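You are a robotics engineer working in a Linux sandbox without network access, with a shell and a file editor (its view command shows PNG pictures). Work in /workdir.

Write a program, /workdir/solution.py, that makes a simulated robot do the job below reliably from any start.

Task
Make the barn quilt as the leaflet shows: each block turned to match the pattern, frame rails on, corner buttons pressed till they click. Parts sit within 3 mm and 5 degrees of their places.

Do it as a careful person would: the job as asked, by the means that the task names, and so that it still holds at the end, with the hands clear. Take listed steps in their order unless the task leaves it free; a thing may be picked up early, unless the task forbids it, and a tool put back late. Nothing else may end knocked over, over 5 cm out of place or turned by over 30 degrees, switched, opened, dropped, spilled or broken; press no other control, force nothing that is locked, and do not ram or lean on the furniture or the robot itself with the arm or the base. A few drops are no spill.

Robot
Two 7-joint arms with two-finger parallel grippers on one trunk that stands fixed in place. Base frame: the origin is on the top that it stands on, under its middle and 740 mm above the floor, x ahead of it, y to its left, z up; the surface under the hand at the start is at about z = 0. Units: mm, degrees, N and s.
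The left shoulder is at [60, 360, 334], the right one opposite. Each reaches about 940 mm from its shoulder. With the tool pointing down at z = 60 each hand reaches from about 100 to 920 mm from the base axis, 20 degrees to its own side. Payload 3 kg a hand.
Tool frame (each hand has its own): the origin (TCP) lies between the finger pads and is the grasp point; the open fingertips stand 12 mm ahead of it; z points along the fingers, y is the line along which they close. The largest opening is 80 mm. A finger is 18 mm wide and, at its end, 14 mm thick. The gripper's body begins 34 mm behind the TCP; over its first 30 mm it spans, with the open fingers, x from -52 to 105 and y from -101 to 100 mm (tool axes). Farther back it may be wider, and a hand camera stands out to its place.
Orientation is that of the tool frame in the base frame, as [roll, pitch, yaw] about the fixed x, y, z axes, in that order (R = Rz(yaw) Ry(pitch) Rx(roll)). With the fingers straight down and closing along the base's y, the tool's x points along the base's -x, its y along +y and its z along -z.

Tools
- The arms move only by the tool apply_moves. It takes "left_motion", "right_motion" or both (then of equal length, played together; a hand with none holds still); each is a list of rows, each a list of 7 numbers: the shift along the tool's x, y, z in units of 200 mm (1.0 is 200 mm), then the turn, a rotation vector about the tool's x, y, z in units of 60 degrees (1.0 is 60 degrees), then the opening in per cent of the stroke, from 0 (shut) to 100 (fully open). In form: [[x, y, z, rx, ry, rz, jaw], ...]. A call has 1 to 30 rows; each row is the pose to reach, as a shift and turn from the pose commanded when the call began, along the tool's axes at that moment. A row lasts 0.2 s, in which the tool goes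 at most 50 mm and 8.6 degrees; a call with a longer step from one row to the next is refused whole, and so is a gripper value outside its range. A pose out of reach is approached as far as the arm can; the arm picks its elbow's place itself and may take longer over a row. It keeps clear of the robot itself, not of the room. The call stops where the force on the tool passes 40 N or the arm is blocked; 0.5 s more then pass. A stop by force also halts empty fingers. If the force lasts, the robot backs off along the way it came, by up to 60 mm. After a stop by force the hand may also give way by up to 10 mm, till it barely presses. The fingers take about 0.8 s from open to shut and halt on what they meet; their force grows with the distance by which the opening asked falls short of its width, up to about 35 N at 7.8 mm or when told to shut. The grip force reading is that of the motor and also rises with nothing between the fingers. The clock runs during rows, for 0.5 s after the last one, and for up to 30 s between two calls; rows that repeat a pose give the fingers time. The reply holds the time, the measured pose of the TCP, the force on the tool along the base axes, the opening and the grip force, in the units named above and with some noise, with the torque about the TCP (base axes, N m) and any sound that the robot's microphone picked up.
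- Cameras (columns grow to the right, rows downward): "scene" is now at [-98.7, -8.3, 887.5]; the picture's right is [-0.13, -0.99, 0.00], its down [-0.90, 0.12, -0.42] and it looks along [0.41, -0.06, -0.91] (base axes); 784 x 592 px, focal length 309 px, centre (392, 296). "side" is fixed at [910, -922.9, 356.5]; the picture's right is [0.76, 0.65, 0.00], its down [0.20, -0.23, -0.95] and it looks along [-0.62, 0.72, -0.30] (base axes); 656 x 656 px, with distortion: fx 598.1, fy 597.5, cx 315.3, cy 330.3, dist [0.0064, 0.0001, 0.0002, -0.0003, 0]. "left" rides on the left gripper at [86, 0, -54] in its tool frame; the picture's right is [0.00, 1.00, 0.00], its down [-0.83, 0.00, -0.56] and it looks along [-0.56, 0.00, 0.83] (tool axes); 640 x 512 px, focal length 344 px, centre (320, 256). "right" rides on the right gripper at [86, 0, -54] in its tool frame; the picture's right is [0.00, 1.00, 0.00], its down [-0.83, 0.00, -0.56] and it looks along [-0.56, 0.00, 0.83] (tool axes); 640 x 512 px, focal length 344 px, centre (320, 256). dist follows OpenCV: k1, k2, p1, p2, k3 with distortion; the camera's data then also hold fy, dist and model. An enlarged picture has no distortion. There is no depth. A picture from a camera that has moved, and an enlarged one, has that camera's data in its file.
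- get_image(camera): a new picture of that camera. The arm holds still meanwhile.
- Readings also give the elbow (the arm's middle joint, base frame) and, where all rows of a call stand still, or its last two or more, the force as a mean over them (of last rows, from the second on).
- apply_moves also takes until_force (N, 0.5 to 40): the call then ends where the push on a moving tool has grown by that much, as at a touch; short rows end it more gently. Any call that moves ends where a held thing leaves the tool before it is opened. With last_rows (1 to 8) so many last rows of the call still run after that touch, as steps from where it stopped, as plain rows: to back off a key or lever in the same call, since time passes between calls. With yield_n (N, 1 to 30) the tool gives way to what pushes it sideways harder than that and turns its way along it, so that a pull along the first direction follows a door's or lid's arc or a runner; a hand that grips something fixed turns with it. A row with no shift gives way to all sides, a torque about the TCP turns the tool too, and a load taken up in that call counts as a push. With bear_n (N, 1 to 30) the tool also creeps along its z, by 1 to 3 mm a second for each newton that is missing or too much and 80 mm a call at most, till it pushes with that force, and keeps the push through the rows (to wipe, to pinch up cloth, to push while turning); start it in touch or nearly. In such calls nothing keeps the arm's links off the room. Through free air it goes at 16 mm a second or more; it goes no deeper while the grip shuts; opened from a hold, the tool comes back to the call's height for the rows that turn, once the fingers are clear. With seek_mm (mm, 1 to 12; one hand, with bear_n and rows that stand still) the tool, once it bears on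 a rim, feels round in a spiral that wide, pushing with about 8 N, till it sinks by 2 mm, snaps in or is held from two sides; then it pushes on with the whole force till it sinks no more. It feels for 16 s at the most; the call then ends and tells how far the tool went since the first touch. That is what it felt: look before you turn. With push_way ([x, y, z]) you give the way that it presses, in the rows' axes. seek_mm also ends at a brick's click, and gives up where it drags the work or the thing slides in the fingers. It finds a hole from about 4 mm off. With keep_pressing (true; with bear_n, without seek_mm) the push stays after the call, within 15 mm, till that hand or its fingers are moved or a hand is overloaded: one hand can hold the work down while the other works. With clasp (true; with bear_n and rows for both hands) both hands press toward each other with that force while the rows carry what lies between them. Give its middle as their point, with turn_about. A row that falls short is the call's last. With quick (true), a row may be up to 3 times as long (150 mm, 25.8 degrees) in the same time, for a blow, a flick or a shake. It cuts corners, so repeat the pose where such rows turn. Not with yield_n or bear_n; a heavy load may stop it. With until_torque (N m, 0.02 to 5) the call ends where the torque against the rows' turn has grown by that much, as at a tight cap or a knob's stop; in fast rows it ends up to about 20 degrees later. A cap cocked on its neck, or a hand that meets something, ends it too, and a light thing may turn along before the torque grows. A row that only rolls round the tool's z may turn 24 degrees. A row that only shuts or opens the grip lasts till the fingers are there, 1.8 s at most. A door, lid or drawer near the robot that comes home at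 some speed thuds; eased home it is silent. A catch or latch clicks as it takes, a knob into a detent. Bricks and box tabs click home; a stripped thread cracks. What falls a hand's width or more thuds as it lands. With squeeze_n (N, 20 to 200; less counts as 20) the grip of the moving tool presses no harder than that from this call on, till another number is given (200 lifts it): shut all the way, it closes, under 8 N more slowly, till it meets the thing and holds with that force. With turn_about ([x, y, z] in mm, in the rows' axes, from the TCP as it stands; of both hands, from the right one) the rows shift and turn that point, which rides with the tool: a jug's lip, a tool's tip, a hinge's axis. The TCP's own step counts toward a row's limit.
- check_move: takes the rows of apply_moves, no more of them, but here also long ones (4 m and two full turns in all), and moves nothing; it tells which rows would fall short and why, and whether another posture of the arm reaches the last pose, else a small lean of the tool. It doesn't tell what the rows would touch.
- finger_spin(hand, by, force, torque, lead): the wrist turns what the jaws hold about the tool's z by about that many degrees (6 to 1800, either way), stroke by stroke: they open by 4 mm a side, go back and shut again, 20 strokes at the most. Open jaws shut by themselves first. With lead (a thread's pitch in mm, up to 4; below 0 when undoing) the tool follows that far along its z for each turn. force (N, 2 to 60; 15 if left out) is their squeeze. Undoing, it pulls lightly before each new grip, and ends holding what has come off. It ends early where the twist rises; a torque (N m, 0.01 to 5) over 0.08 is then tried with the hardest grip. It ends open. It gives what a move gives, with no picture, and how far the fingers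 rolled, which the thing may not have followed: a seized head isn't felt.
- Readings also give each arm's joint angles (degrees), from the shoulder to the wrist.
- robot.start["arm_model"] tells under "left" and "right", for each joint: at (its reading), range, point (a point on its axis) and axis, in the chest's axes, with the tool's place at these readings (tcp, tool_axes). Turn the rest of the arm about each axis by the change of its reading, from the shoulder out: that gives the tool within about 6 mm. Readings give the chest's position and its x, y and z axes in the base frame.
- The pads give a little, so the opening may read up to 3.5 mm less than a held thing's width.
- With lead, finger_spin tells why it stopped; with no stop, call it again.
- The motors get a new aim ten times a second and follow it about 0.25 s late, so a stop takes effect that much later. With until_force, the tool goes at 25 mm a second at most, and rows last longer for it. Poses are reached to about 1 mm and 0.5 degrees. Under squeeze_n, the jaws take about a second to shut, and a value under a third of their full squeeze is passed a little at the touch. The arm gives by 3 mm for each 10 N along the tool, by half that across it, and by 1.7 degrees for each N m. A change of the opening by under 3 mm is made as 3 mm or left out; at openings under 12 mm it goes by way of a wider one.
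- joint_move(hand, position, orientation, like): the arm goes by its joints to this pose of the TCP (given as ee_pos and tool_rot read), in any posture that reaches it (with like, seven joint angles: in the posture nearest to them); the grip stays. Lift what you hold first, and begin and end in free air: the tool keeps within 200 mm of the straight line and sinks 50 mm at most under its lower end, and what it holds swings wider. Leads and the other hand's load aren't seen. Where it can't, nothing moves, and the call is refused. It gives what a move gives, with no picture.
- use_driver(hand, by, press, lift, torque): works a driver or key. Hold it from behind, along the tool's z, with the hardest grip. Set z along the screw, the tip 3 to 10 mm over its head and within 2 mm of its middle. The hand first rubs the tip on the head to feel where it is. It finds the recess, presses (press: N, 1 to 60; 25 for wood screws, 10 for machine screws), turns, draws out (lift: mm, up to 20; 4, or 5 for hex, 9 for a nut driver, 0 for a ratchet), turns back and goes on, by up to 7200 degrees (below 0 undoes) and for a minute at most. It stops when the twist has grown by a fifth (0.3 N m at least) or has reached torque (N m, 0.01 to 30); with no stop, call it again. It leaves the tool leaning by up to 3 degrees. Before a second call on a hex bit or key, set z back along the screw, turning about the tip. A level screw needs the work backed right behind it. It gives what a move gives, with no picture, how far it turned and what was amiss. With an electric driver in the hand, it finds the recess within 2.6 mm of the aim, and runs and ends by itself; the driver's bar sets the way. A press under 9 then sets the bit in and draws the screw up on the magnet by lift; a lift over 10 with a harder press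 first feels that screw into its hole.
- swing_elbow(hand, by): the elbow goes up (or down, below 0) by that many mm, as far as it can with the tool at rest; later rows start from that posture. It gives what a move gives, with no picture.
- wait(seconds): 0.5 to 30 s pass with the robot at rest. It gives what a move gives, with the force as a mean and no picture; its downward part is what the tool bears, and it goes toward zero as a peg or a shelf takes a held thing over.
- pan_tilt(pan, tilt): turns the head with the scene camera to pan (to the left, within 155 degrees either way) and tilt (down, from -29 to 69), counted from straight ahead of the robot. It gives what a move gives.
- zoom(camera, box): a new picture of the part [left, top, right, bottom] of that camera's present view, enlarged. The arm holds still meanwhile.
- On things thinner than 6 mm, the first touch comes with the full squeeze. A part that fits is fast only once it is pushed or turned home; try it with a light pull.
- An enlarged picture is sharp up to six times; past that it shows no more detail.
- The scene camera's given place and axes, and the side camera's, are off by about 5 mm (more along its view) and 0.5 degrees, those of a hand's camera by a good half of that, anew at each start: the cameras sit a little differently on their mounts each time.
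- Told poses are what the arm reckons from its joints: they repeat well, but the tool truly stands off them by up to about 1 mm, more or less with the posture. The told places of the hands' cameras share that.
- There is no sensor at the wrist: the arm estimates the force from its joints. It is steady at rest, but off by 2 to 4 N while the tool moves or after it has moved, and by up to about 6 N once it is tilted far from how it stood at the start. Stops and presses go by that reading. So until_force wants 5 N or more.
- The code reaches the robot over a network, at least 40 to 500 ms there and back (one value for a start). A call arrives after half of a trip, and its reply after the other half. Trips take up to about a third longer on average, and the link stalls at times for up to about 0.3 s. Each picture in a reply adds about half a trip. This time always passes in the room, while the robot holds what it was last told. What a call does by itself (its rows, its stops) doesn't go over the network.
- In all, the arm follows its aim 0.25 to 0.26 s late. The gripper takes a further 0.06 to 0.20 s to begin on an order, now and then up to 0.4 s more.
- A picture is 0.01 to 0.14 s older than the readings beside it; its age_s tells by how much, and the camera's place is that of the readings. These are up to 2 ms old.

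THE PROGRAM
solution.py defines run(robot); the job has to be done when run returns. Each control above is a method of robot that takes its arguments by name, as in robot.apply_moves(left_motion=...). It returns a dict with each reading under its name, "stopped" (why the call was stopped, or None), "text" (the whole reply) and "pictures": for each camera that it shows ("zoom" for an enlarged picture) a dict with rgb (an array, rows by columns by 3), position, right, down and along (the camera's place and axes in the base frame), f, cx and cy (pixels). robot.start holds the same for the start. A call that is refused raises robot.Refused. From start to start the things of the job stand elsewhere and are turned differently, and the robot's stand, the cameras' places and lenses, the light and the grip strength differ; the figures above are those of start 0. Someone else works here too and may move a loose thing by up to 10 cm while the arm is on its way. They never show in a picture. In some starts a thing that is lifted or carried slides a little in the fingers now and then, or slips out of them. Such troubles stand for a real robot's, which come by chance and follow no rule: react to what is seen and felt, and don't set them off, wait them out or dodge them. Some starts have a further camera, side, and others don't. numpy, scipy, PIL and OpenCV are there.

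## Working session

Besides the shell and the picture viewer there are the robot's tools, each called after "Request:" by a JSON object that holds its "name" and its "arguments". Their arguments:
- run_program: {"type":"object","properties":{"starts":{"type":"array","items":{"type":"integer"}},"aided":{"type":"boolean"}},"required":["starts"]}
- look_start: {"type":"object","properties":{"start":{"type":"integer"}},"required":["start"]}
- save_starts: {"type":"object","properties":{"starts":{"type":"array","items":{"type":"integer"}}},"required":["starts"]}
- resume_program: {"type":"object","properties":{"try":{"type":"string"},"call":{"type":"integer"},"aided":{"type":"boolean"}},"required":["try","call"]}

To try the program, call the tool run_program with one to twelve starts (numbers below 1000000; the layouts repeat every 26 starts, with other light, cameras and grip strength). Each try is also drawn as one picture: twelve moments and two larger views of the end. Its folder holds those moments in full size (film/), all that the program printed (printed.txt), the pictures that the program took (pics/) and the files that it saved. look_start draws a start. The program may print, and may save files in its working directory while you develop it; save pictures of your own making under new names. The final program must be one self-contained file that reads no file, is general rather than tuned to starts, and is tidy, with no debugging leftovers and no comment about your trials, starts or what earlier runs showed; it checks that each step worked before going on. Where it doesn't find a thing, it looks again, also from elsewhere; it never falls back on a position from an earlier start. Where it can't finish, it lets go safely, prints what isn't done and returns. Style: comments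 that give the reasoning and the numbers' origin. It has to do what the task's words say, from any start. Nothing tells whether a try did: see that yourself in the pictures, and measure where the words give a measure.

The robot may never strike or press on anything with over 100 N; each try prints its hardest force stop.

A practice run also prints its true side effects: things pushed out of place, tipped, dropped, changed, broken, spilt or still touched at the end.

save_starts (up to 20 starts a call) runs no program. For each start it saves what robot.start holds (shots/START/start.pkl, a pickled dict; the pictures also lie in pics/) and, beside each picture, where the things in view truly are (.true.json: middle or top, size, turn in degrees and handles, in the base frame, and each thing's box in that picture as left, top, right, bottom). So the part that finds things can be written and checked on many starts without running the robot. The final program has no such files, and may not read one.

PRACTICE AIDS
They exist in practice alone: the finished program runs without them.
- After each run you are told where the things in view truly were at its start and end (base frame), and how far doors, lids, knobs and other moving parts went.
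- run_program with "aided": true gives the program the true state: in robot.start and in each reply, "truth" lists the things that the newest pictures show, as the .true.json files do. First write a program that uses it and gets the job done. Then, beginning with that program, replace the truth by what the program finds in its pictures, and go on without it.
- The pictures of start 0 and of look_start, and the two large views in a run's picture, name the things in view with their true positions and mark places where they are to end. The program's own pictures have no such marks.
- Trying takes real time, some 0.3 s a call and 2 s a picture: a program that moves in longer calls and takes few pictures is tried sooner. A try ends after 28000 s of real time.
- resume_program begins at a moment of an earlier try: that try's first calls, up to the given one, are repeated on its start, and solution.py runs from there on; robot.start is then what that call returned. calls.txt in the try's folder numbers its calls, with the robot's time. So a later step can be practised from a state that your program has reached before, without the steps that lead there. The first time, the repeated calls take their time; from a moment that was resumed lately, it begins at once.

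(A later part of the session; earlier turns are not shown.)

```bash
cd /workdir; cat /tmp/fake_all.txt; echo; cat /tmp/fake_trouble.txt; for s in 26 27 28 29 32 36 39 40; do echo "== $s"; grep -E "^\[[0-9]+\] [0-9]+ s:" runs/014_start$s/log.txt | grep -v "is in place" | cut -c1-170; done
```

```text
1 OK t=597 cpu=48 e=0.4   #5 right arm can't go planned way, Rb 
2 OK t=584 cpu=51 e=0.4   SLIDE 
4 OK t=598 cpu=43 e=0.6   SLIDE, Rf 
3 OK t=629 cpu=48 e=1.2   SLIDE, Rb, Rf 
6 OK t=618 cpu=39 e=0.7   Rc, SLIDE, Rf 
5 OK t=690 cpu=45 e=0.5   Rf, Rf, Rc, SLIDE, Rb 
7 OK t=597 cpu=33 e=0.5   Rb, Rf 
8 OK t=633 cpu=42 e=0.5   SLIDE, Rb, Rc 
9 OK t=713 cpu=57 e=1.1   SLIDE, Rb, Rb, Rb, Rb 
10 OK t=660 cpu=45 e=0.4   Rb, Rr, SLIDE, Rf 
11 OK t=692 cpu=74 e=0.5   Rr, Rr, SLIDE, Rb, Rf 
12 OK t=670 cpu=77 e=1.4  ['short'] Rc, SLIDE, #7 right hand fell short of its aim: , Rr, Rf 
13 OK t=695 cpu=52 e=0.4   Rc, SLIDE, Ry, Rb, Rr 
14 OK t=679 cpu=52 e=0.4   SLIDE, Rb, Rr, Rc 
16 OK t=646 cpu=38 e=0.6   #3 right arm can't go planned way, Rb, Rb 
15 OK t=770 cpu=56 e=1.1   Ry, Rr, Rr, SLIDE, Rb, Rf, Rf 
17 OK t=638 cpu=33 e=1.5   SLIDE, Rb, #15 right arm can't go planned way, Rf 
18 OK t=665 cpu=31 e=1.1   Rb, Rb, Rb, Rf 
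20 OK t=588 cpu=30 e=0.5   Rb 
19 OK t=649 cpu=47 e=0.4   SLIDE, Rb 
22 OK t=694 cpu=38 e=0.6   Rr, Rr, SLIDE, Rr, #17 thing is not where it was, Rf 
21 OK t=824 cpu=48 e=0.5   Ry, Rb, Rr, Rr, SLIDE, #10 right arm can't go planned way, Rb, Rr, Rf 
23 OK t=676 cpu=40 e=1.6  ['short'] SLIDE, #4 right hand fell short of its aim: , Rb, Rb, Rb 
24 OK t=664 cpu=36 e=0.5   Rr, Rr, SLIDE, Rb 
25 OK t=661 cpu=46 e=0.8   Rf, SLIDE, Rb 

0 OK t=772 cpu=69 e=1.9  ['fell yellow block 48->20', 'fell blue striped block 50->32', 'fell blue striped block 50->0', 'seek'] SLIDE, #2 a part has slipped out of fingers, Ry, #7 a part has slipped out of fingers, Rb, #10 a part has slipped out of fingers, Rr, #22 corner button does not go into its, Rc 
1 OK t=752 cpu=72 e=0.9  ['fell blue striped block 37->0', 'fell blue striped block 34->24', 'fell red triangle block 50->0'] #3 a part has slipped out of fingers, #5 blue striped block does not sit in, Rb, #9 right arm can't go planned way, Rb, #13 a part has slipped out of fingers 
2 OK t=757 cpu=59 e=2.0  ['fell blue striped block 50->20', 'CRASH t=178', 'fell blue striped block 33->24', 'fell blue striped block 50->0'] SLIDE, #5 a part has slipped out of fingers, Rb, #7 a part has slipped out of fingers, #8 blue striped block does not sit in, Rb, #11 a part has slipped out of fingers 
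3 OK t=820 cpu=64 e=1.5  ['fell yellow block 34->24', 'fell blue striped block 50->24', 'fell blue striped block 50->24'] SLIDE, #2 a part has slipped out of fingers, #3 fingers met something on way down, Ry, #8 a part has slipped out of fingers, Rb, #10 a part has slipped out of fingers, Rb, Rb, Rf 
4 FAIL9 t=469 cpu=34 e=0.3  ['fell blue striped block 50->0', 'fell red triangle block 50->24', 'fell frame rail 35->24', 'CRASH t=445'] SLIDE, #6 a part has slipped out of fingers, Rr, #14 a part has slipped out of fingers, #15 right hand fell short of its aim: , #15 not done: 4 x frame rail, 4 x corn 
5 OK t=831 cpu=65 e=1.6  ['fell yellow block 50->24', 'fell yellow block 50->24', 'fell yellow block 50->0', 'fell blue striped block 3->0'] Rf, Rf, Rc, SLIDE, #5 a part has slipped out of fingers, Ry, #7 a part has slipped out of fingers, #8 fingers met something on way down, Ry, #10 a part has slipped out of fingers, Rb 
6 OK t=947 cpu=104 e=2.2  ['fell corner button 50->32', 'fell corner button 102->24', 'board shoves a part', 'board shoves a part'] #1 a part has slipped out of fingers, #2 corner button does not sit in its , SLIDE, #5 a part has slipped out of fingers, Rb, #9 a part has slipped out of fingers, #10 blue striped block does not si
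7 OK t=740 cpu=74 e=1.6  ['fell yellow block 50->20', 'fell yellow block 50->24', 'fell yellow block 50->24'] #1 a part has slipped out of fingers, Ry, #3 a part has slipped out of fingers, Ry, Rb, #18 right arm can't go planned way, Rf 
8 OK t=662 cpu=50 e=1.8 (-22.9, 351, {}, ['free_hands', 'let_go', 'move', 'call', 'apply_moves'], [-7, -33, 78, -169, 83, 116, 68], [-50, -18, 0, -75, 0, 57, 0]) ['fell red triangle block 50->0'] SLIDE, Rb, #11 a part has slipped out of fingers, Rc 
9 OK t=838 cpu=77 e=1.4  ['fell yellow block 49->20', 'fell yellow block 50->24', 'fell blue striped block 35->0'] SLIDE, #2 a part has slipped out of fingers, Ry, #4 a part has slipped out of fingers, Ry, Rb, #9 a part has slipped out of fingers, Rb, #13 thing is not where it was, Rb 
10 OK t=776 cpu=64 e=2.1  ['fell frame rail 50->0', 'fell frame rail 48->32', 'fell frame rail 50->0'] Rb, Rr, SLIDE, #13 a part has slipped out of fingers, Rf, #17 a part has slipped out of fingers, Rf 
11 OK t=798 cpu=65 e=1.1  ['fell blue striped block 50->0', 'fell red triangle block 48->0', 'fell red triangle block 48->24'] Rr, Rr, SLIDE, Rb, #9 a part has slipped out of fingers, Rr, Rf 
12 OK t=749 cpu=88 e=2.1  ['fell corner button 50->0', 'fell blue striped block 50->32', 'fell blue striped block 50->0', 'short'] #1 a part has slipped out of fingers, SLIDE, #6 a part has slipped out of fingers, #9 right hand fell short of its aim: , Rr, Rf 
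13 OK t=759 cpu=87 e=1.5 (-6.0, 447, {'room': (3, [38, -7, 203]), 'loadroom': (-5,)}, ['travel', 'swing', 'joint_move', 'call', 'joint_move'], [81, -5, 5, -166, 90, 155, 83], [-50, -18, 0, -75, 0, 57, 0]) ['fell corner button 50->0', 'fell blue striped block 50->0', 'fell blue striped block 50->24', 'CRASH t=313'] #1 a part has 
14 OK t=805 cpu=81 e=1.6  ['fell blue striped block 50->0', 'fell blue striped block 32->0', 'fell blue striped block 50->0'] SLIDE, #4 a part has slipped out of fingers, Lb, Rr, Rc 
15 OK t=988 cpu=81 e=2.2  ['fell red triangle block 50->0', 'fell red triangle block 49->32', 'fell red triangle block 50->24', 'fell frame rail 25->24'] Ry, Rr, Rr, SLIDE, Rb, #11 a part has slipped out of fingers, Rr, #17 a part has slipped out of fingers, Rr, Rf, #23 frame rail does not sit in its pla, #24 fingers met somethi
16 OK t=844 cpu=54 e=1.3  ['fell blue striped block 50->24', 'fell blue striped block 50->0', 'fell blue striped block 35->24', 'seek'] #2 a part has slipped out of fingers, Rb, #5 right arm can't go planned way, Rb, Rb, #9 a part has slipped out of fingers, #11 blue striped block does not sit in, Rb, #24 corner button does not 
17 OK t=803 cpu=85 e=1.3  ['fell yellow block 49->24', 'fell yellow block 50->31', 'fell yellow block 50->0'] SLIDE, #2 a part has slipped out of fingers, #3 fingers met something on way down, Ry, #5 a part has slipped out of fingers, Ry, #7 a part has slipped out of fingers, Rb, #21 right arm can't go planned way, Rf 
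18 OK t=835 cpu=85 e=1.3  ['fell yellow block 35->24', 'fell yellow block 40->24', 'fell blue striped block 50->0'] #1 a part has slipped out of fingers, #2 fingers met something on way down, Ry, #4 a part has slipped out of fingers, #5 fingers met something on way down, Ry, #11 a part has slipped out of fingers, Rb, #21 right a
19 OK t=726 cpu=58 e=1.2  ['fell blue striped block 50->0', 'fell red triangle block 50->0', 'fell frame rail 50->0'] SLIDE, #5 a part has slipped out of fingers, Rr, #17 a part has slipped out of fingers 
20 OK t=1463 cpu=100 e=1.1  ['fell yellow block 50->24', 'fell blue striped block 50->32', 'fell blue striped block 50->32', 'fell corner button 15->32'] #1 a part has slipped out of fingers, #2 fingers met something on way down, Ry, Rb, #9 a part has slipped out of fingers, Rb, #21 corner button does not sit in its , Rc 
21 OK t=1012 cpu=73 e=1.4  ['fell blue striped block 50->20', 'fell red triangle block 35->0', 'fell blue striped block 50->32', 'fell frame rail 27->24'] Ry, #2 a part has slipped out of fingers, Rb, Rr, #5 a part has slipped out of fingers, Rb, Rb, SLIDE, Rr, #22 frame rail does not sit in its pla, #23 fingers met something on
22 OK t=802 cpu=91 e=2.2  ['fell red triangle block 50->32', 'CRASH t=342', 'fell red triangle block 50->32', 'fell red triangle block 32->0'] Rr, Rr, SLIDE, #11 a part has slipped out of fingers, Rr, Rr, #15 a part has slipped out of fingers, #21 thing is not where it was, Rf 
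24 OK t=864 cpu=81 e=1.5 (-4.1, 794, {'room': (-4, [492, -278, 157])}, ['travel', 'swing', 'joint_move', 'call', 'joint_move'], [-3, 0, 15, -157, 16, 147, 127], [-25, -17, 0, -75, 0, 57, 0]) ['fell red triangle block 35->24', 'fell frame rail 50->31', 'fell frame rail 45->24'] Rr, Rr, SLIDE, Rb, #12 a part has slipped out of fin
23 FAIL16 t=1197 cpu=215 e=1.0 (-5.0, 740, {'room': (-4, [730, -36, 271])}, ['travel', 'swing', 'joint_move', 'call', 'joint_move'], [1, 36, 20, -98, 25, 144, 142], [-50, -18, 0, -75, 0, 57, 0]) ['short', 'fell red triangle block 48->0', 'fell red triangle block 50->0', 'fell corner button 61->32'] SLIDE, #4 right hand fell shor
25 OK t=724 cpu=61 e=0.9  ['fell frame rail 50->0', 'fell frame rail 50->0', 'fell blue striped block 50->0'] #1 a part has slipped out of fingers, SLIDE, #6 a part has slipped out of fingers, Rb, Rb 
== 26
[43] 66 s: the board is slid into easy reach
[137] 220 s: the right hand has set a blue striped block aside
[183] 293 s: the right hand has set a blue striped block aside
[534] 854 s: the quilt is finished
== 27
[44] 68 s: the right hand has set a yellow block aside
[149] 229 s: the right hand has set a blue striped block aside
[178] 270 s: no blue striped block can be reached
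[210] 322 s: the right hand has set a blue striped block aside
[277] 416 s: a part has slipped out of the fingers
[596] 876 s: the quilt is finished
== 28
[55] 80 s: the board is slid into easy reach
[116] 176 s: the thing is not where it was
[187] 298 s: the right hand has set a blue striped block aside
[558] 885 s: the quilt is finished
== 29
[43] 55 s: the board is slid into easy reach
[168] 227 s: the right hand has set a blue striped block aside
[231] 309 s: the right arm can't go the planned way
[240] 318 s: the right arm can't go the planned way
[249] 326 s: the right arm can't go the planned way
[258] 336 s: the right arm can't go the planned way
[267] 344 s: the right arm can't go the planned way
[276] 352 s: the right arm can't go the planned way
[285] 360 s: the right arm can't go the planned way
[294] 368 s: the right arm can't go the planned way
[303] 376 s: the right arm can't go the planned way
[312] 385 s: the right arm can't go the planned way
[321] 394 s: the right arm can't go the planned way
[488] 617 s: the thing is not where it was
[518] 653 s: the right hand has set a frame rail aside
[665] 848 s: the quilt is finished
== 32
[23] 30 s: the right arm did not come to its posture
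[65] 92 s: the right hand has set a red triangle block aside
[84] 114 s: the board is slid into easy reach
[199] 271 s: a part has slipped out of the fingers
[228] 317 s: the right hand has set a blue striped block aside
[241] 331 s: a part has slipped out of the fingers
[315] 432 s: a part has slipped out of the fingers
[338] 467 s: a part has slipped out of the fingers
[509] 703 s: the right hand has set a frame rail aside
[518] 712 s: the thing is not where it was
[526] 720 s: the thing is not where it was
[534] 728 s: the thing is not where it was
[542] 736 s: the thing is not where it was
[550] 744 s: the thing is not where it was
[558] 752 s: the thing is not where it was
[566] 762 s: the thing is not where it was
[574] 771 s: the thing is not where it was
[582] 779 s: the thing is not where it was
[590] 786 s: the thing is not where it was
[598] 794 s: the thing is not where it was
[606] 804 s: the thing is not where it was
[614] 812 s: the thing is not where it was
[622] 822 s: the thing is not where it was
[630] 830 s: the thing is not where it was
[638] 838 s: the thing is not where it was
[647] 848 s: the thing is not where it was
[655] 857 s: the thing is not where it was
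[663] 865 s: the thing is not where it was
[667] 872 s: not done: 2 x frame rail, 4 x corner button
== 36
[47] 72 s: the right hand has set a blue striped block aside
[66] 102 s: the right hand has set a red triangle block aside
[86] 127 s: the board is slid into easy reach
[423] 610 s: the right hand has set a frame rail aside
[567] 826 s: the quilt is finished
== 39
[43] 62 s: the right hand has set a corner button aside
[62] 83 s: the board is slid into easy reach
[157] 214 s: the right hand has set a blue striped block aside
[202] 280 s: the robot refused: it found no way there; nothing moved
[208] 283 s: the robot refused: it found no way there; nothing moved
[213] 291 s: the robot refused: it found no way there; nothing moved
[219] 299 s: the robot refused: it found no way there; nothing moved
[225] 310 s: the left hand fell short of its aim: out of reach
[231] 315 s: the robot refused: it found no way there; nothing moved
[237] 321 s: the robot refused: it found no way there; nothing moved
[248] 338 s: the left hand fell short of its aim: stopped in row 15 (left hand): the arm was blocked (forearm on something outside); the commanded pose is now the measure
[255] 349 s: the left hand has set a blue striped block aside
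[269] 375 s: the left hand fell short of its aim: stopped in row 18 (left hand): the arm was blocked (forearm on something outside); the commanded pose is now the measure
[276] 386 s: the left hand has set a blue striped block aside
[284] 396 s: the robot refused: it found no way there; nothing moved
[289] 403 s: the robot refused: it found no way there; nothing moved
[294] 408 s: the robot refused: it found no way there; nothing moved
[299] 414 s: the robot refused: it found no way there; nothing moved
[303] 420 s: the robot refused: it found no way there; nothing moved
[307] 426 s: the robot refused: it found no way there; nothing moved
[312] 432 s: the robot refused: it found no way there; nothing moved
[317] 437 s: the robot refused: it found no way there; nothing moved
[322] 445 s: the robot refused: it found no way there; nothing moved
[325] 445 s: the robot refused: it found no way there; nothing moved
[330] 457 s: the robot refused: it found no way there; nothing moved
[332] 462 s: not done: 1 x blue striped block, 4 x red triangle block, 4 x frame rail, 4 x corner button
== 40
[148] 216 s: the robot refused: it found no way there; nothing moved
[156] 226 s: the left arm can't go the planned way
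[167] 242 s: the left arm can't go the planned way
[260] 374 s: the thing is not where it was
[531] 730 s: the quilt is finished
```

```bash
cd /workdir; cat dev/calls.py; cat dev/real.py; cat dev/diag.py; cat dev/stops.py; cat dev/f.sh; cat dev/show.py
```

```text
import pickle,sys,numpy as np
np.set_printoptions(suppress=True,precision=1,linewidth=200,legacy='1.25')
L=pickle.load(open(f'/workdir/runs/{sys.argv[1]}/calls.pkl','rb'))
for rng in sys.argv[2:]:
  a,b=(rng.split('-')*2)[:2]
  for k in range(int(a),min(int(b)+1,len(L))):
    n,kw,r=L[k]
    if isinstance(r,str): print(k,n,'REFUSED',r[:200]);continue
    h=kw.get('hand') or ('left' if 'left_motion' in kw else 'right')
    if n=='wait': continue
    if n in('get_image','zoom'):
        print(k,n,kw.get('camera'));continue
    if n=='check_move': print(k,n,r['text'][:300].replace('\n',' '));continue
    q=np.array(r[h+'_joint angles'])*([1,1,1,-1,1,-1,1] if h=='right' else [-1,1,-1,-1,-1,-1,-1])+[0,0,0,0,0,180,45 if h=='right' else -45]
    ex=[l for l in r['text'].split('\n') if not l.startswith(('left','right','chest','head','time_s'))]
    like=np.int32(np.array(kw['like'])*([1,1,1,-1,1,-1,1] if h=='right' else [-1,1,-1,-1,-1,-1,-1])+[0,0,0,0,0,180,45 if h=='right' else -45]) if 'like' in kw else len(kw.get(h+'_motion',[]))
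    print(k,n[:5],h[0],like,r['time_s'],r[h+'_ee_pos'],np.int32(r[h+'_tool_rot']),np.int32(q),'w',r[h+'_width'],'F',r[h+'_contact_force'],' | '.join(ex)[:170])
# rebuild views of a recorded real run
exec(open('/workdir/dev/load.py').read());exec(open('/workdir/dev/world.py').read());exec(open('/workdir/dev/diag.py').read())
import os
class Run:
    def __init__(s,name):
        s.dir=f'/workdir/runs/{name}';s.L=pickle.load(open(s.dir+'/calls.pkl','rb'));s.cams={n:Camera() for n in ('scene','left','right')}
        files=sorted(glob.glob(s.dir+'/pics/*.json'));s.files={}
        meta=[(f,json.load(open(f))) for f in files if 'true' not in f];k=0
        for i,(n,kw,r) in enumerate(s.L):
            if n in('get_image','zoom'):
                c,p=list(r['pictures'].items())[0]
                for j in range(k,len(meta)):
                    f,m=meta[j]
                    if f.endswith('_'+c+'.json') and np.allclose(m['position'],p['position'],atol=.11) and np.allclose(m['along'],p['along'],atol=2e-3): s.files[i]=f[:-5]+'.png';k=j+1;break
    def pic(s,i):
        n,kw,r=s.L[i];c,p=list(r['pictures'].items())[0];return dict(p,rgb=cv2.imread(s.files[i])[:,:,::-1].copy())
    def reading(s,i):
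        while not isinstance(s.L[i][2],dict) or 'right_joint angles' not in s.L[i][2] or s.L[i][0]=='check_move': i-=1
        return s.L[i][2]
    def tool(s,i,h='right'):
        r=s.reading(i);return pose(r[h+'_ee_pos'],Rotation.from_euler('xyz',r[h+'_tool_rot'],degrees=True).as_matrix())
    def view(s,i):
        name=s.L[i][1]['camera'];r=s.reading(i);v=View(s.pic(i),s.cams[name]);hide_robot(v,postures(r),name)
        if name!='scene': hide_fingers(v,r[name+'_width'])
        return v
    def truth(s,i): return s.L[i][2].get('truth')
    def pics(s,a=0,b=10**6): return [i for i in s.files if a<=i<=b]
    def board_truth(s,i):
        t=[t for t in s.truth(i) or [] if t['name'][0]=='q'];return flat(*t[0]['centre'][:2],t[0]['yaw']) if t else []
    def calib(s,h='right'):
        I=[i for i in s.pics() if s.L[i][1]['camera']==h][:3];b=Board(s.board_truth(I[0]));calibrate(s.cams[h],[s.view(i) for i in I],b,(circle(130,0)+b.T[:3,3])[:,:2]);return b
    def grips(s,h='right'):
        """calls in which the fingers shut on something"""
        return [i for i,(n,kw,r) in enumerate(s.L) if n=='apply_moves' and isinstance(r,dict) and h+'_motion' in kw and kw[h+'_motion'][0][6]==0 and r[h+'_width']>15 and s.reading(i-1)[h+'_width']>r[h+'_width']+4]
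    def board_at(s,i):
        """the board with its filled places, by the truth of the pictures up to call i"""
        T=next(T for k in range(i,-1,-1) if isinstance(s.L[k][2],dict) for T in [s.board_truth(k)] if len(T));b=Board(T)
        for k in range(max(i-400,0),i+1):
            for t in (isinstance(s.L[k][2],dict) and s.truth(k)) or []:
                if t['name'] in NAME and abs(t['foot_top_z'][0]-12)<1.5:
                    B=s.board_truth(k);B=B if len(B) else T
                    for p in b.open_places(NAME[t['name']]):
                        if gap(B@p.on_board,shift(*t['centre']))<5: p.filled=True
        return b
def edges_pic(v,T,pieces,span=1.5):
    im=canvas(v);e=Edges(v,T,pieces,span);m=e.misfit(T)[0];sk=v.sketch(T,pieces).labels;im[cv2.morphologyEx(sk,cv2.MORPH_GRADIENT,np.ones((2,2)))>0]=(255,255,0)
    for p,d in zip(e.targets,m): cv2.circle(im,tuple(np.int32(p)),2,(0,255,0) if abs(d)<1.5 else (0,0,255),-1)
    return im
def fine_board(R,i):
    """board pose from the truth of the board and its seated parts in this reply"""
    tr=R.truth(i) or [];T=R.board_truth(i)
    if not len(T): return None
    b=R.board_at(i);A=[[0,0]];B=[T[:2,3]]
    for t in tr:
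        for p in b.places:
            if NAME.get(t['name']) is p.kind and abs(t['foot_top_z'][0]-12)<1.5 and gap(T@p.on_board,shift(*t['centre']))<5: A.append(p.on_board[:2,3]);B.append(t['centre'][:2])
    A,B=np.array(A,float),np.array(B,float);a,c=A-A.mean(0),B-B.mean(0);y0=np.radians(yaw_of(T))
    y=np.arctan2((a[:,0]*c[:,1]-a[:,1]*c[:,0]).sum()+1e4*np.sin(y0),(a*c).sum()+1e4*np.cos(y0));U=turn(2,np.degrees(y));U[:2,3]=B.mean(0)-U[:2,:2]@A.mean(0);b.T=U;return b

def load_snap(name,call):
    seen={}
    def mk(o):
        if isinstance(o,tuple) and len(o)==2 and isinstance(o[0],str) and o[0]=='KIND': return _kind(o[1])
        if isinstance(o,tuple) and len(o)==4 and isinstance(o[0],str) and o[0]=='OBJ':
            if o[2] not in seen: C=globals()[o[1]];seen[o[2]]=x=C.__new__(C);x.__dict__.update({k:mk(v) for k,v in o[3].items()})
            return seen[o[2]]
        if isinstance(o,dict): return {k:mk(v) for k,v in o.items()}
        if isinstance(o,list): return [mk(v) for v in o]
        return o
    return mk(pickle.load(open(f'/workdir/runs/{name}/snap{call}.pkl','rb')))
def why(m,q,load):
    frames=link_frames(m.hand,q);balls,tool=ball_centres(frames),frames[8];mv,w,l=balls[MOVING],balls[WRIST],apply(tool,load)
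    g={'room':m.room.clearance(mv)-BALL_RADIUS[MOVING],'other':ball_gaps(mv,*m.other)-18-BALL_RADIUS[MOVING],'self':ball_gaps(w,balls[SHOULDER],BALL_RADIUS[SHOULDER])-BALL_RADIUS[WRIST]-12,'low':balls[LIMB,2]-BALL_RADIUS[LIMB]-45,'loadroom':m.room.clearance(l),'loadbase':ball_gaps(l,BASE_CENTRES,BASE_RADII)-3}
    for h,at in SHOULDERS.items(): g['keep'+h[0]]=outside(np.linalg.norm(w[:,:2]-at,axis=-1)-BASE_RADIUS,w[:,2]-BASE_TOP)-KEPT_OFF
    C={'room':mv,'other':mv,'self':w,'keepl':w,'keepr':w}
    return {k:(int(v.min()),*([np.int32(C[k][v.argmin()]).tolist()] if k in C else [])) for k,v in g.items() if v.min()<5}
def best(m,poses,load,tags,n=4):
    res=[]
    for sw in (0,45,-45,80,-80):
        q,ok=reach(m.hand,first_guess(m.hand,poses,sw),poses,40);c=m.gaps(q,load).min(-1)
        res+=[(c[k],sw,k,q[k]) for k in np.flatnonzero(ok)]
    res.sort(key=lambda r:-r[0]);seen=set()
    for c,sw,k,q in res:
        if k in seen: continue
        seen.add(k);print('   ',m.hand,tags[k],sw,int(c),np.int32(q),why(m,q,load))
        if len(seen)>=n: break
def edges_pic(v,T,pieces,span=1.5):
    im=canvas(v);e=Edges(v,T,pieces,span);m=e.misfit(T)[0];sk=v.sketch(T,pieces).labels;im[cv2.morphologyEx(sk,cv2.MORPH_GRADIENT,np.ones((2,2)))>0]=(255,255,0)
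    for p,d in zip(e.targets,m): cv2.circle(im,tuple(np.int32(p)),2,(0,255,0) if abs(d)<1.5 else (0,0,255),-1)
    return im
import pickle,sys,re
for name in sys.argv[1:]:
    L=pickle.load(open(f'/workdir/runs/{name}/calls.pkl','rb'));last=''
    for i,(n,kw,r) in enumerate(L):
        if isinstance(r,dict):
            m=re.search('stops so far.*',r.get('text',''));h=re.search('heard.*',r.get('text',''))
            if m and m[0]!=last: last=m[0];print(name,i,n,kw.get('until_force'),last,'|',(r['stopped'] or '')[:110])
            elif h and 'snap' not in h[0] or r.get('stopped') and 'as much as was asked' not in r['stopped']: print(name,i,n,h and h[0],(r['stopped'] or '')[:110])
f () 
{ 
    awk -F'[][]' -v a=$2 -v b=$3 '$2>=a && $2<=b' runs/$1/log.txt | sed -E 's/([0-9]\.[0-9]{2})[0-9]+/\1/g; s/stopped in row [0-9]+ \(right hand\): //; s/"the force on the tool changed.*//' | cut -c1-170
}
exec(open('/workdir/dev/real.py').read())
R=Run(sys.argv[1]);ims=[]
for i in sys.argv[3:]:
    i=max(R.pics(0,int(i)));im=R.pic(i)['rgb'][:,:,::-1].copy();cv2.putText(im,str(i),(5,25),0,.8,(0,255,255),2);ims.append(im)
c=min(3,len(ims));sheet(ims,c,'/tmp/o.png',float(sys.argv[2]))
```

```bash
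cd /workdir; python dev/calls.py 014_start39 190-280 | cut -c1-260
```

```text
191 get_image left
192 joint l [-70  31   6 -99   8 127  24] 269.7 [357.4, -229.0, 161.5] [-180  -10   40] [-68  31   3 -98  10 127  23] w 29.7 F [0.5, -0.5, 0.7] 
194 get_image left
195 joint l [ -63   25    0 -112    0  148  131] 274.4 [358.8, -219.3, 161.0] [-179  -10  -59] [ -60   26   -2 -112    3  148  129] w 29.7 F [0.4, -0.1, 0.7] 
197 get_image left
198 joint_move REFUSED it found no way there; nothing moved
199 joint l [ -51   23  -27 -125   17  147   97] 278.1 [161.9, -198.3, 126.2] [177  -2 -53] [ -49   23  -29 -125   18  147   96] w 29.7 F [0.2, -0.7, 0.0] 
200 joint_move REFUSED it found no way there; nothing moved
201 joint l [ -45   21  -40 -131   24  147   80] 279.5 [73.2, -166.8, 122.4] [178   0 -50] [ -44   22  -41 -132   25  147   79] w 29.7 F [0.4, -0.7, -0.1] 
202 joint_move REFUSED it found no way there; nothing moved
203 joint l [ -40   25  -44 -136   37  150   68] 282.1 [65.4, -132.9, 85.1] [180   0 -49] [ -40   26  -44 -136   38  150   68] w 29.7 F [1.3, -1.2, 0.3] 
205 get_image left
206 joint_move REFUSED it found no way there; nothing moved
207 joint_move REFUSED it found no way there; nothing moved
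208 joint_move REFUSED it found no way there; nothing moved
209 joint l [ -41   14  -44 -135   36  144   67] 289.5 [93.8, -152.5, 152.0] [-174   -9  -49] [ -39   15  -47 -135   37  144   67] w 29.7 F [-0.8, 0.1, -0.2] 
210 joint_move REFUSED it found no way there; nothing moved
211 joint_move REFUSED it found no way there; nothing moved
212 joint l [ -42   18  -46 -133   37  144   65] 290.7 [68.3, -160.7, 140.4] [-176   -7  -49] [ -41   19  -47 -133   38  144   65] w 29.7 F [0.5, -1.1, 0.6] 
213 joint_move REFUSED it found no way there; nothing moved
214 joint l [ -39    9  -34 -140   28  150   63] 296.0 [198.4, -115.2, 148.4] [-177   -9  -26] [ -38   10  -35 -140   29  149   62] w 29.7 F [0.4, -0.1, 0.4] 
215 joint_move REFUSED it found no way there; nothing moved
216 joint l [ -44   19  -40 -134   32  147   62] 298.0 [98.9, -152.3, 121.2] [-178   -4  -37] [ -45   19  -39 -134   32  147   62] w 29.7 F [0.3, -1.0, 0.5] 
217 joint_move REFUSED it found no way there; nothing moved
218 joint l [ -47   24  -42 -131   34  145   61] 299.1 [45.4, -164.3, 109.7] [-178   -2  -43] [ -49   24  -40 -131   33  146   62] w 29.7 F [0.3, -0.7, 0.2] 
219 joint_move REFUSED it found no way there; nothing moved
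220 joint l [ -38   26  -42 -134   37  149   62] 303.7 [109.4, -139.2, 84.9] [-179    0  -38] [ -37   26  -42 -134   38  149   62] w 29.7 F [-0.1, -1.3, 0.4] 
221 joint l [ -40   25  -44 -136   37  150   68] 304.7 [64.9, -131.8, 85.4] [-179    0  -49] [ -40   26  -45 -136   38  149   67] w 29.7 F [0.0, 0.4, 0.6] 
223 get_image left
224 apply l 1 307.5 [65.4, -132.0, 85.4] [180   0 -48] [ -39   26  -45 -136   38  149   67] w 68.7 F [0.3, 0.4, 0.4] 
225 apply l 2 309.5 [13.4, -124.6, 58.9] [-179    0  -48] [ -22   56  -67 -132   75  126   40] w 68.7 F [-1.7, -1.8, -0.3] 
226 apply l 3 310.7 [84.0, -130.4, 95.1] [179   0 -48] [ -11   54  -73 -133   71  124   51] w 68.7 F [0.1, -1.9, -0.4] 
227 apply l 1 312.0 [83.7, -130.4, 94.8] [179   0 -48] [ -11   54  -73 -133   71  124   51] w 29.7 F [0.0, -1.8, -0.3] 
228 joint_move REFUSED it found no way there; nothing moved
229 joint l [ -22   40  -66 -133   46  130   62] 314.7 [34.4, -113.3, 96.9] [-177    9  -50] [ -22   41  -66 -133   46  130   62] w 29.7 F [-0.5, -0.6, -0.8] 
230 joint_move REFUSED it found no way there; nothing moved
231 joint_move REFUSED it found no way there; nothing moved
232 joint l [ -17   28  -64 -133   32  133   68] 318.3 [111.4, -123.6, 134.0] [-177    7  -38] [ -16   28  -64 -133   31  133   68] w 29.7 F [-0.7, -0.9, -0.4] 
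233 joint_move REFUSED it found no way there; nothing moved
234 joint l [ -25   28  -61 -133   27  135   71] 319.5 [52.9, -125.7, 127.9] [-179   10  -43] [ -25   28  -62 -133   27  135   70] w 29.7 F [-0.6, -0.4, 0.9] 
235 joint_move REFUSED it found no way there; nothing moved
236 joint l [ -29   27  -60 -133   25  136   71] 320.6 [24.4, -124.8, 124.6] [-179   11  -46] [ -29   28  -61 -133   25  136   71] w 29.7 F [0.3, -1.7, 1.3] 
237 joint_move REFUSED it found no way there; nothing moved
238 joint l [ -33   31  -52 -132   27  139   77] 323.2 [58.3, -124.8, 87.6] [-179   12  -48] [ -33   31  -52 -132   27  138   77] w 29.7 F [-0.4, -0.9, 0.0] 
240 get_image left
241 apply l 1 326.1 [58.4, -124.5, 87.3] [-179   12  -48] [ -33   31  -52 -132   27  138   77] w 68.7 F [-0.5, -0.6, -0.3] 
242 apply l 2 328.2 [-11.3, -113.9, 52.1] [-180   11  -48] [ -20   69  -71 -128   70  117   45] w 68.7 F [-0.1, -0.8, 0.7] 
244 get_image left
245 check_move every row is in reach
246 apply l 8 332.6 [-10.5, -114.0, 22.0] [179  12 -49] [ -17   87  -74 -126   85  104   42] w 68.7 F [-0.5, -1.8, 0.0] 
247 apply l 1 334.3 [-10.5, -113.9, 21.9] [179  12 -49] [ -17   87  -74 -126   85  104   42] w 48.4 F [-0.4, -1.7, 0.2] 
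248 apply l 22 337.8 [136.0, -67.4, 72.4] [-179   12  -29] [   8   78  -78 -136   77  106   40] w 48.4 F [-0.2, -0.8, -0.5] the left forearm leant on something, up to 63 N | hardest press of base, trunk or arm so far: 56 N | stops so far: 1 | stopped in row 15
249 apply l 12 340.9 [-12.0, -114.3, 72.5] [179  11 -49] [ -16   80  -79 -128   77  105   42] w 48.4 F [-1.4, -1.1, -0.4] hardest press of base, trunk or arm so far: 56 N | stops so far: 1
251 get_image left
252 apply l 1 343.2 [-11.6, -114.7, 56.4] [179  12 -48] [ -16   81  -76 -128   78  106   42] w 48.4 F [-0.3, -1.5, -0.5] hardest press of base, trunk or arm so far: 56 N | stops so far: 1
253 apply l 14 346.9 [-11.3, -114.3, 22.3] [179  12 -49] [ -17   84  -73 -126   82  107   43] w 48.4 F [0.3, -0.5, -0.4] hardest press of base, trunk or arm so far: 56 N | stops so far: 1
254 apply l 1 348.0 [-11.3, -114.3, 22.2] [179  12 -49] [ -17   84  -73 -126   82  107   43] w 59.5 F [0.3, -0.5, -0.3] hardest press of base, trunk or arm so far: 56 N | stops so far: 1
255 apply l 1 348.8 [-11.3, -114.2, 52.0] [179  12 -49] [ -17   79  -75 -128   77  108   43] w 59.5 F [-0.1, -0.7, 0.2] hardest press of base, trunk or arm so far: 56 N | stops so far: 1
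256 apply l 3 350.1 [58.1, -123.9, 87.1] [179  12 -49] [  -9   77  -79 -127   73  105   52] w 59.5 F [-0.4, -1.9, -1.4] hardest press of base, trunk or arm so far: 56 N | stops so far: 1
257 apply l 1 351.3 [57.6, -124.3, 86.7] [179  12 -49] [  -9   77  -79 -127   72  104   52] w 29.5 F [-0.3, -1.5, -0.9] hardest press of base, trunk or arm so far: 56 N | stops so far: 1
258 joint l [  -7   45  -65 -131   31  120   71] 356.8 [132.8, -62.8, 86.3] [-174   27  -33] [  -7   45  -65 -131   31  120   71] w 29.5 F [-1.4, -1.2, -0.1] hardest press of base, trunk or arm so far: 56 N | stops so far: 1
259 joint l [ -33   31  -52 -132   27  139   77] 358.4 [58.4, -124.7, 87.5] [-179   12  -48] [ -33   31  -52 -132   27  138   77] w 29.5 F [-0.9, -0.9, -0.5] hardest press of base, trunk or arm so far: 56 N | stops so far: 1
261 get_image left
262 apply l 1 361.4 [58.3, -124.6, 87.4] [-179   12  -48] [ -33   31  -52 -132   27  138   77] w 69.4 F [-0.8, -0.9, -0.4] hardest press of base, trunk or arm so far: 56 N | stops so far: 1
263 apply l 2 363.6 [-11.4, -113.4, 51.5] [179  11 -49] [ -20   69  -71 -128   71  117   45] w 69.4 F [0.5, -0.6, 0.4] hardest press of base, trunk or arm so far: 56 N | stops so far: 1
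265 get_image left
266 check_move every row is in reach
267 apply l 8 368.2 [-11.2, -113.6, 21.8] [-179   12  -49] [ -17   88  -75 -126   85  103   42] w 69.4 F [0.5, -0.5, 0.2] hardest press of base, trunk or arm so far: 56 N | stops so far: 1
268 apply l 1 369.8 [-11.1, -113.6, 21.9] [-179   12  -49] [ -16   88  -75 -126   85  103   42] w 48.6 F [0.6, -0.4, 0.3] hardest press of base, trunk or arm so far: 56 N | stops so far: 1
269 apply l 22 375.0 [189.8, -98.5, 73.6] [179  11 -25] [   6   70  -75 -130   70  114   45] w 48.6 F [1.3, -1.7, -0.8] the left forearm leant on something, up to 146 N | hardest press of base, trunk or arm so far: 141 N | stops so far: 2 | stopped in row 18 (
270 apply l 14 378.5 [-11.4, -113.6, 72.9] [-179   12  -48] [ -18   72  -76 -129   71  112   44] w 48.6 F [-0.6, -0.6, -0.4] hardest press of base, trunk or arm so far: 141 N | stops so far: 2
272 get_image left
273 apply l 1 380.9 [-12.0, -113.2, 56.5] [-179   12  -49] [ -19   73  -73 -128   73  113   44] w 48.6 F [-0.2, -1.3, -0.7] hardest press of base, trunk or arm so far: 141 N | stops so far: 2
274 apply l 14 384.4 [-11.7, -113.3, 22.1] [-179   12  -48] [ -17   86  -74 -126   84  105   42] w 48.6 F [-0.6, -1.0, 1.3] hardest press of base, trunk or arm so far: 141 N | stops so far: 2
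275 apply l 1 385.4 [-11.3, -113.5, 22.2] [-179   12  -48] [ -17   86  -74 -126   84  105   42] w 59.6 F [0.2, -1.2, -0.2] hardest press of base, trunk or arm so far: 141 N | stops so far: 2
276 apply l 1 386.3 [-11.7, -113.1, 52.2] [-179   12  -48] [ -17   81  -76 -128   78  106   43] w 59.6 F [-0.2, -0.9, -0.8] hardest press of base, trunk or arm so far: 141 N | stops so far: 2
277 apply l 3 387.5 [57.3, -123.9, 87.3] [179  12 -49] [  -9   79  -80 -127   74  103   51] w 59.6 F [0.7, -1.7, -0.7] hardest press of base, trunk or arm so far: 141 N | stops so far: 2
278 apply l 1 388.8 [57.3, -123.9, 86.9] [180  12 -48] [  -9   79  -80 -127   74  103   51] w 29.5 F [0.7, -1.8, -0.6] hardest press of base, trunk or arm so far: 141 N | stops so far: 2
279 joint l [ -14   48  -70 -128   75  102   24] 392.9 [186.3, -106.3, 95.8] [-158  -17  -24] [ -16   46  -68 -128   73  104   25] w 29.5 F [0.1, 0.0, -0.6] hardest press of base, trunk or arm so far: 141 N | stops so far: 2
280 joint l [ -20   18  -59 -129   76  101   -1] 394.5 [309.5, -97.6, 224.0] [-177  -56   11] [ -21   17  -58 -129   75  102   -1] w 29.5 F [1.1, 0.6, -0.4] hardest press of base, trunk or arm so far: 141 N | stops so far: 2
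```

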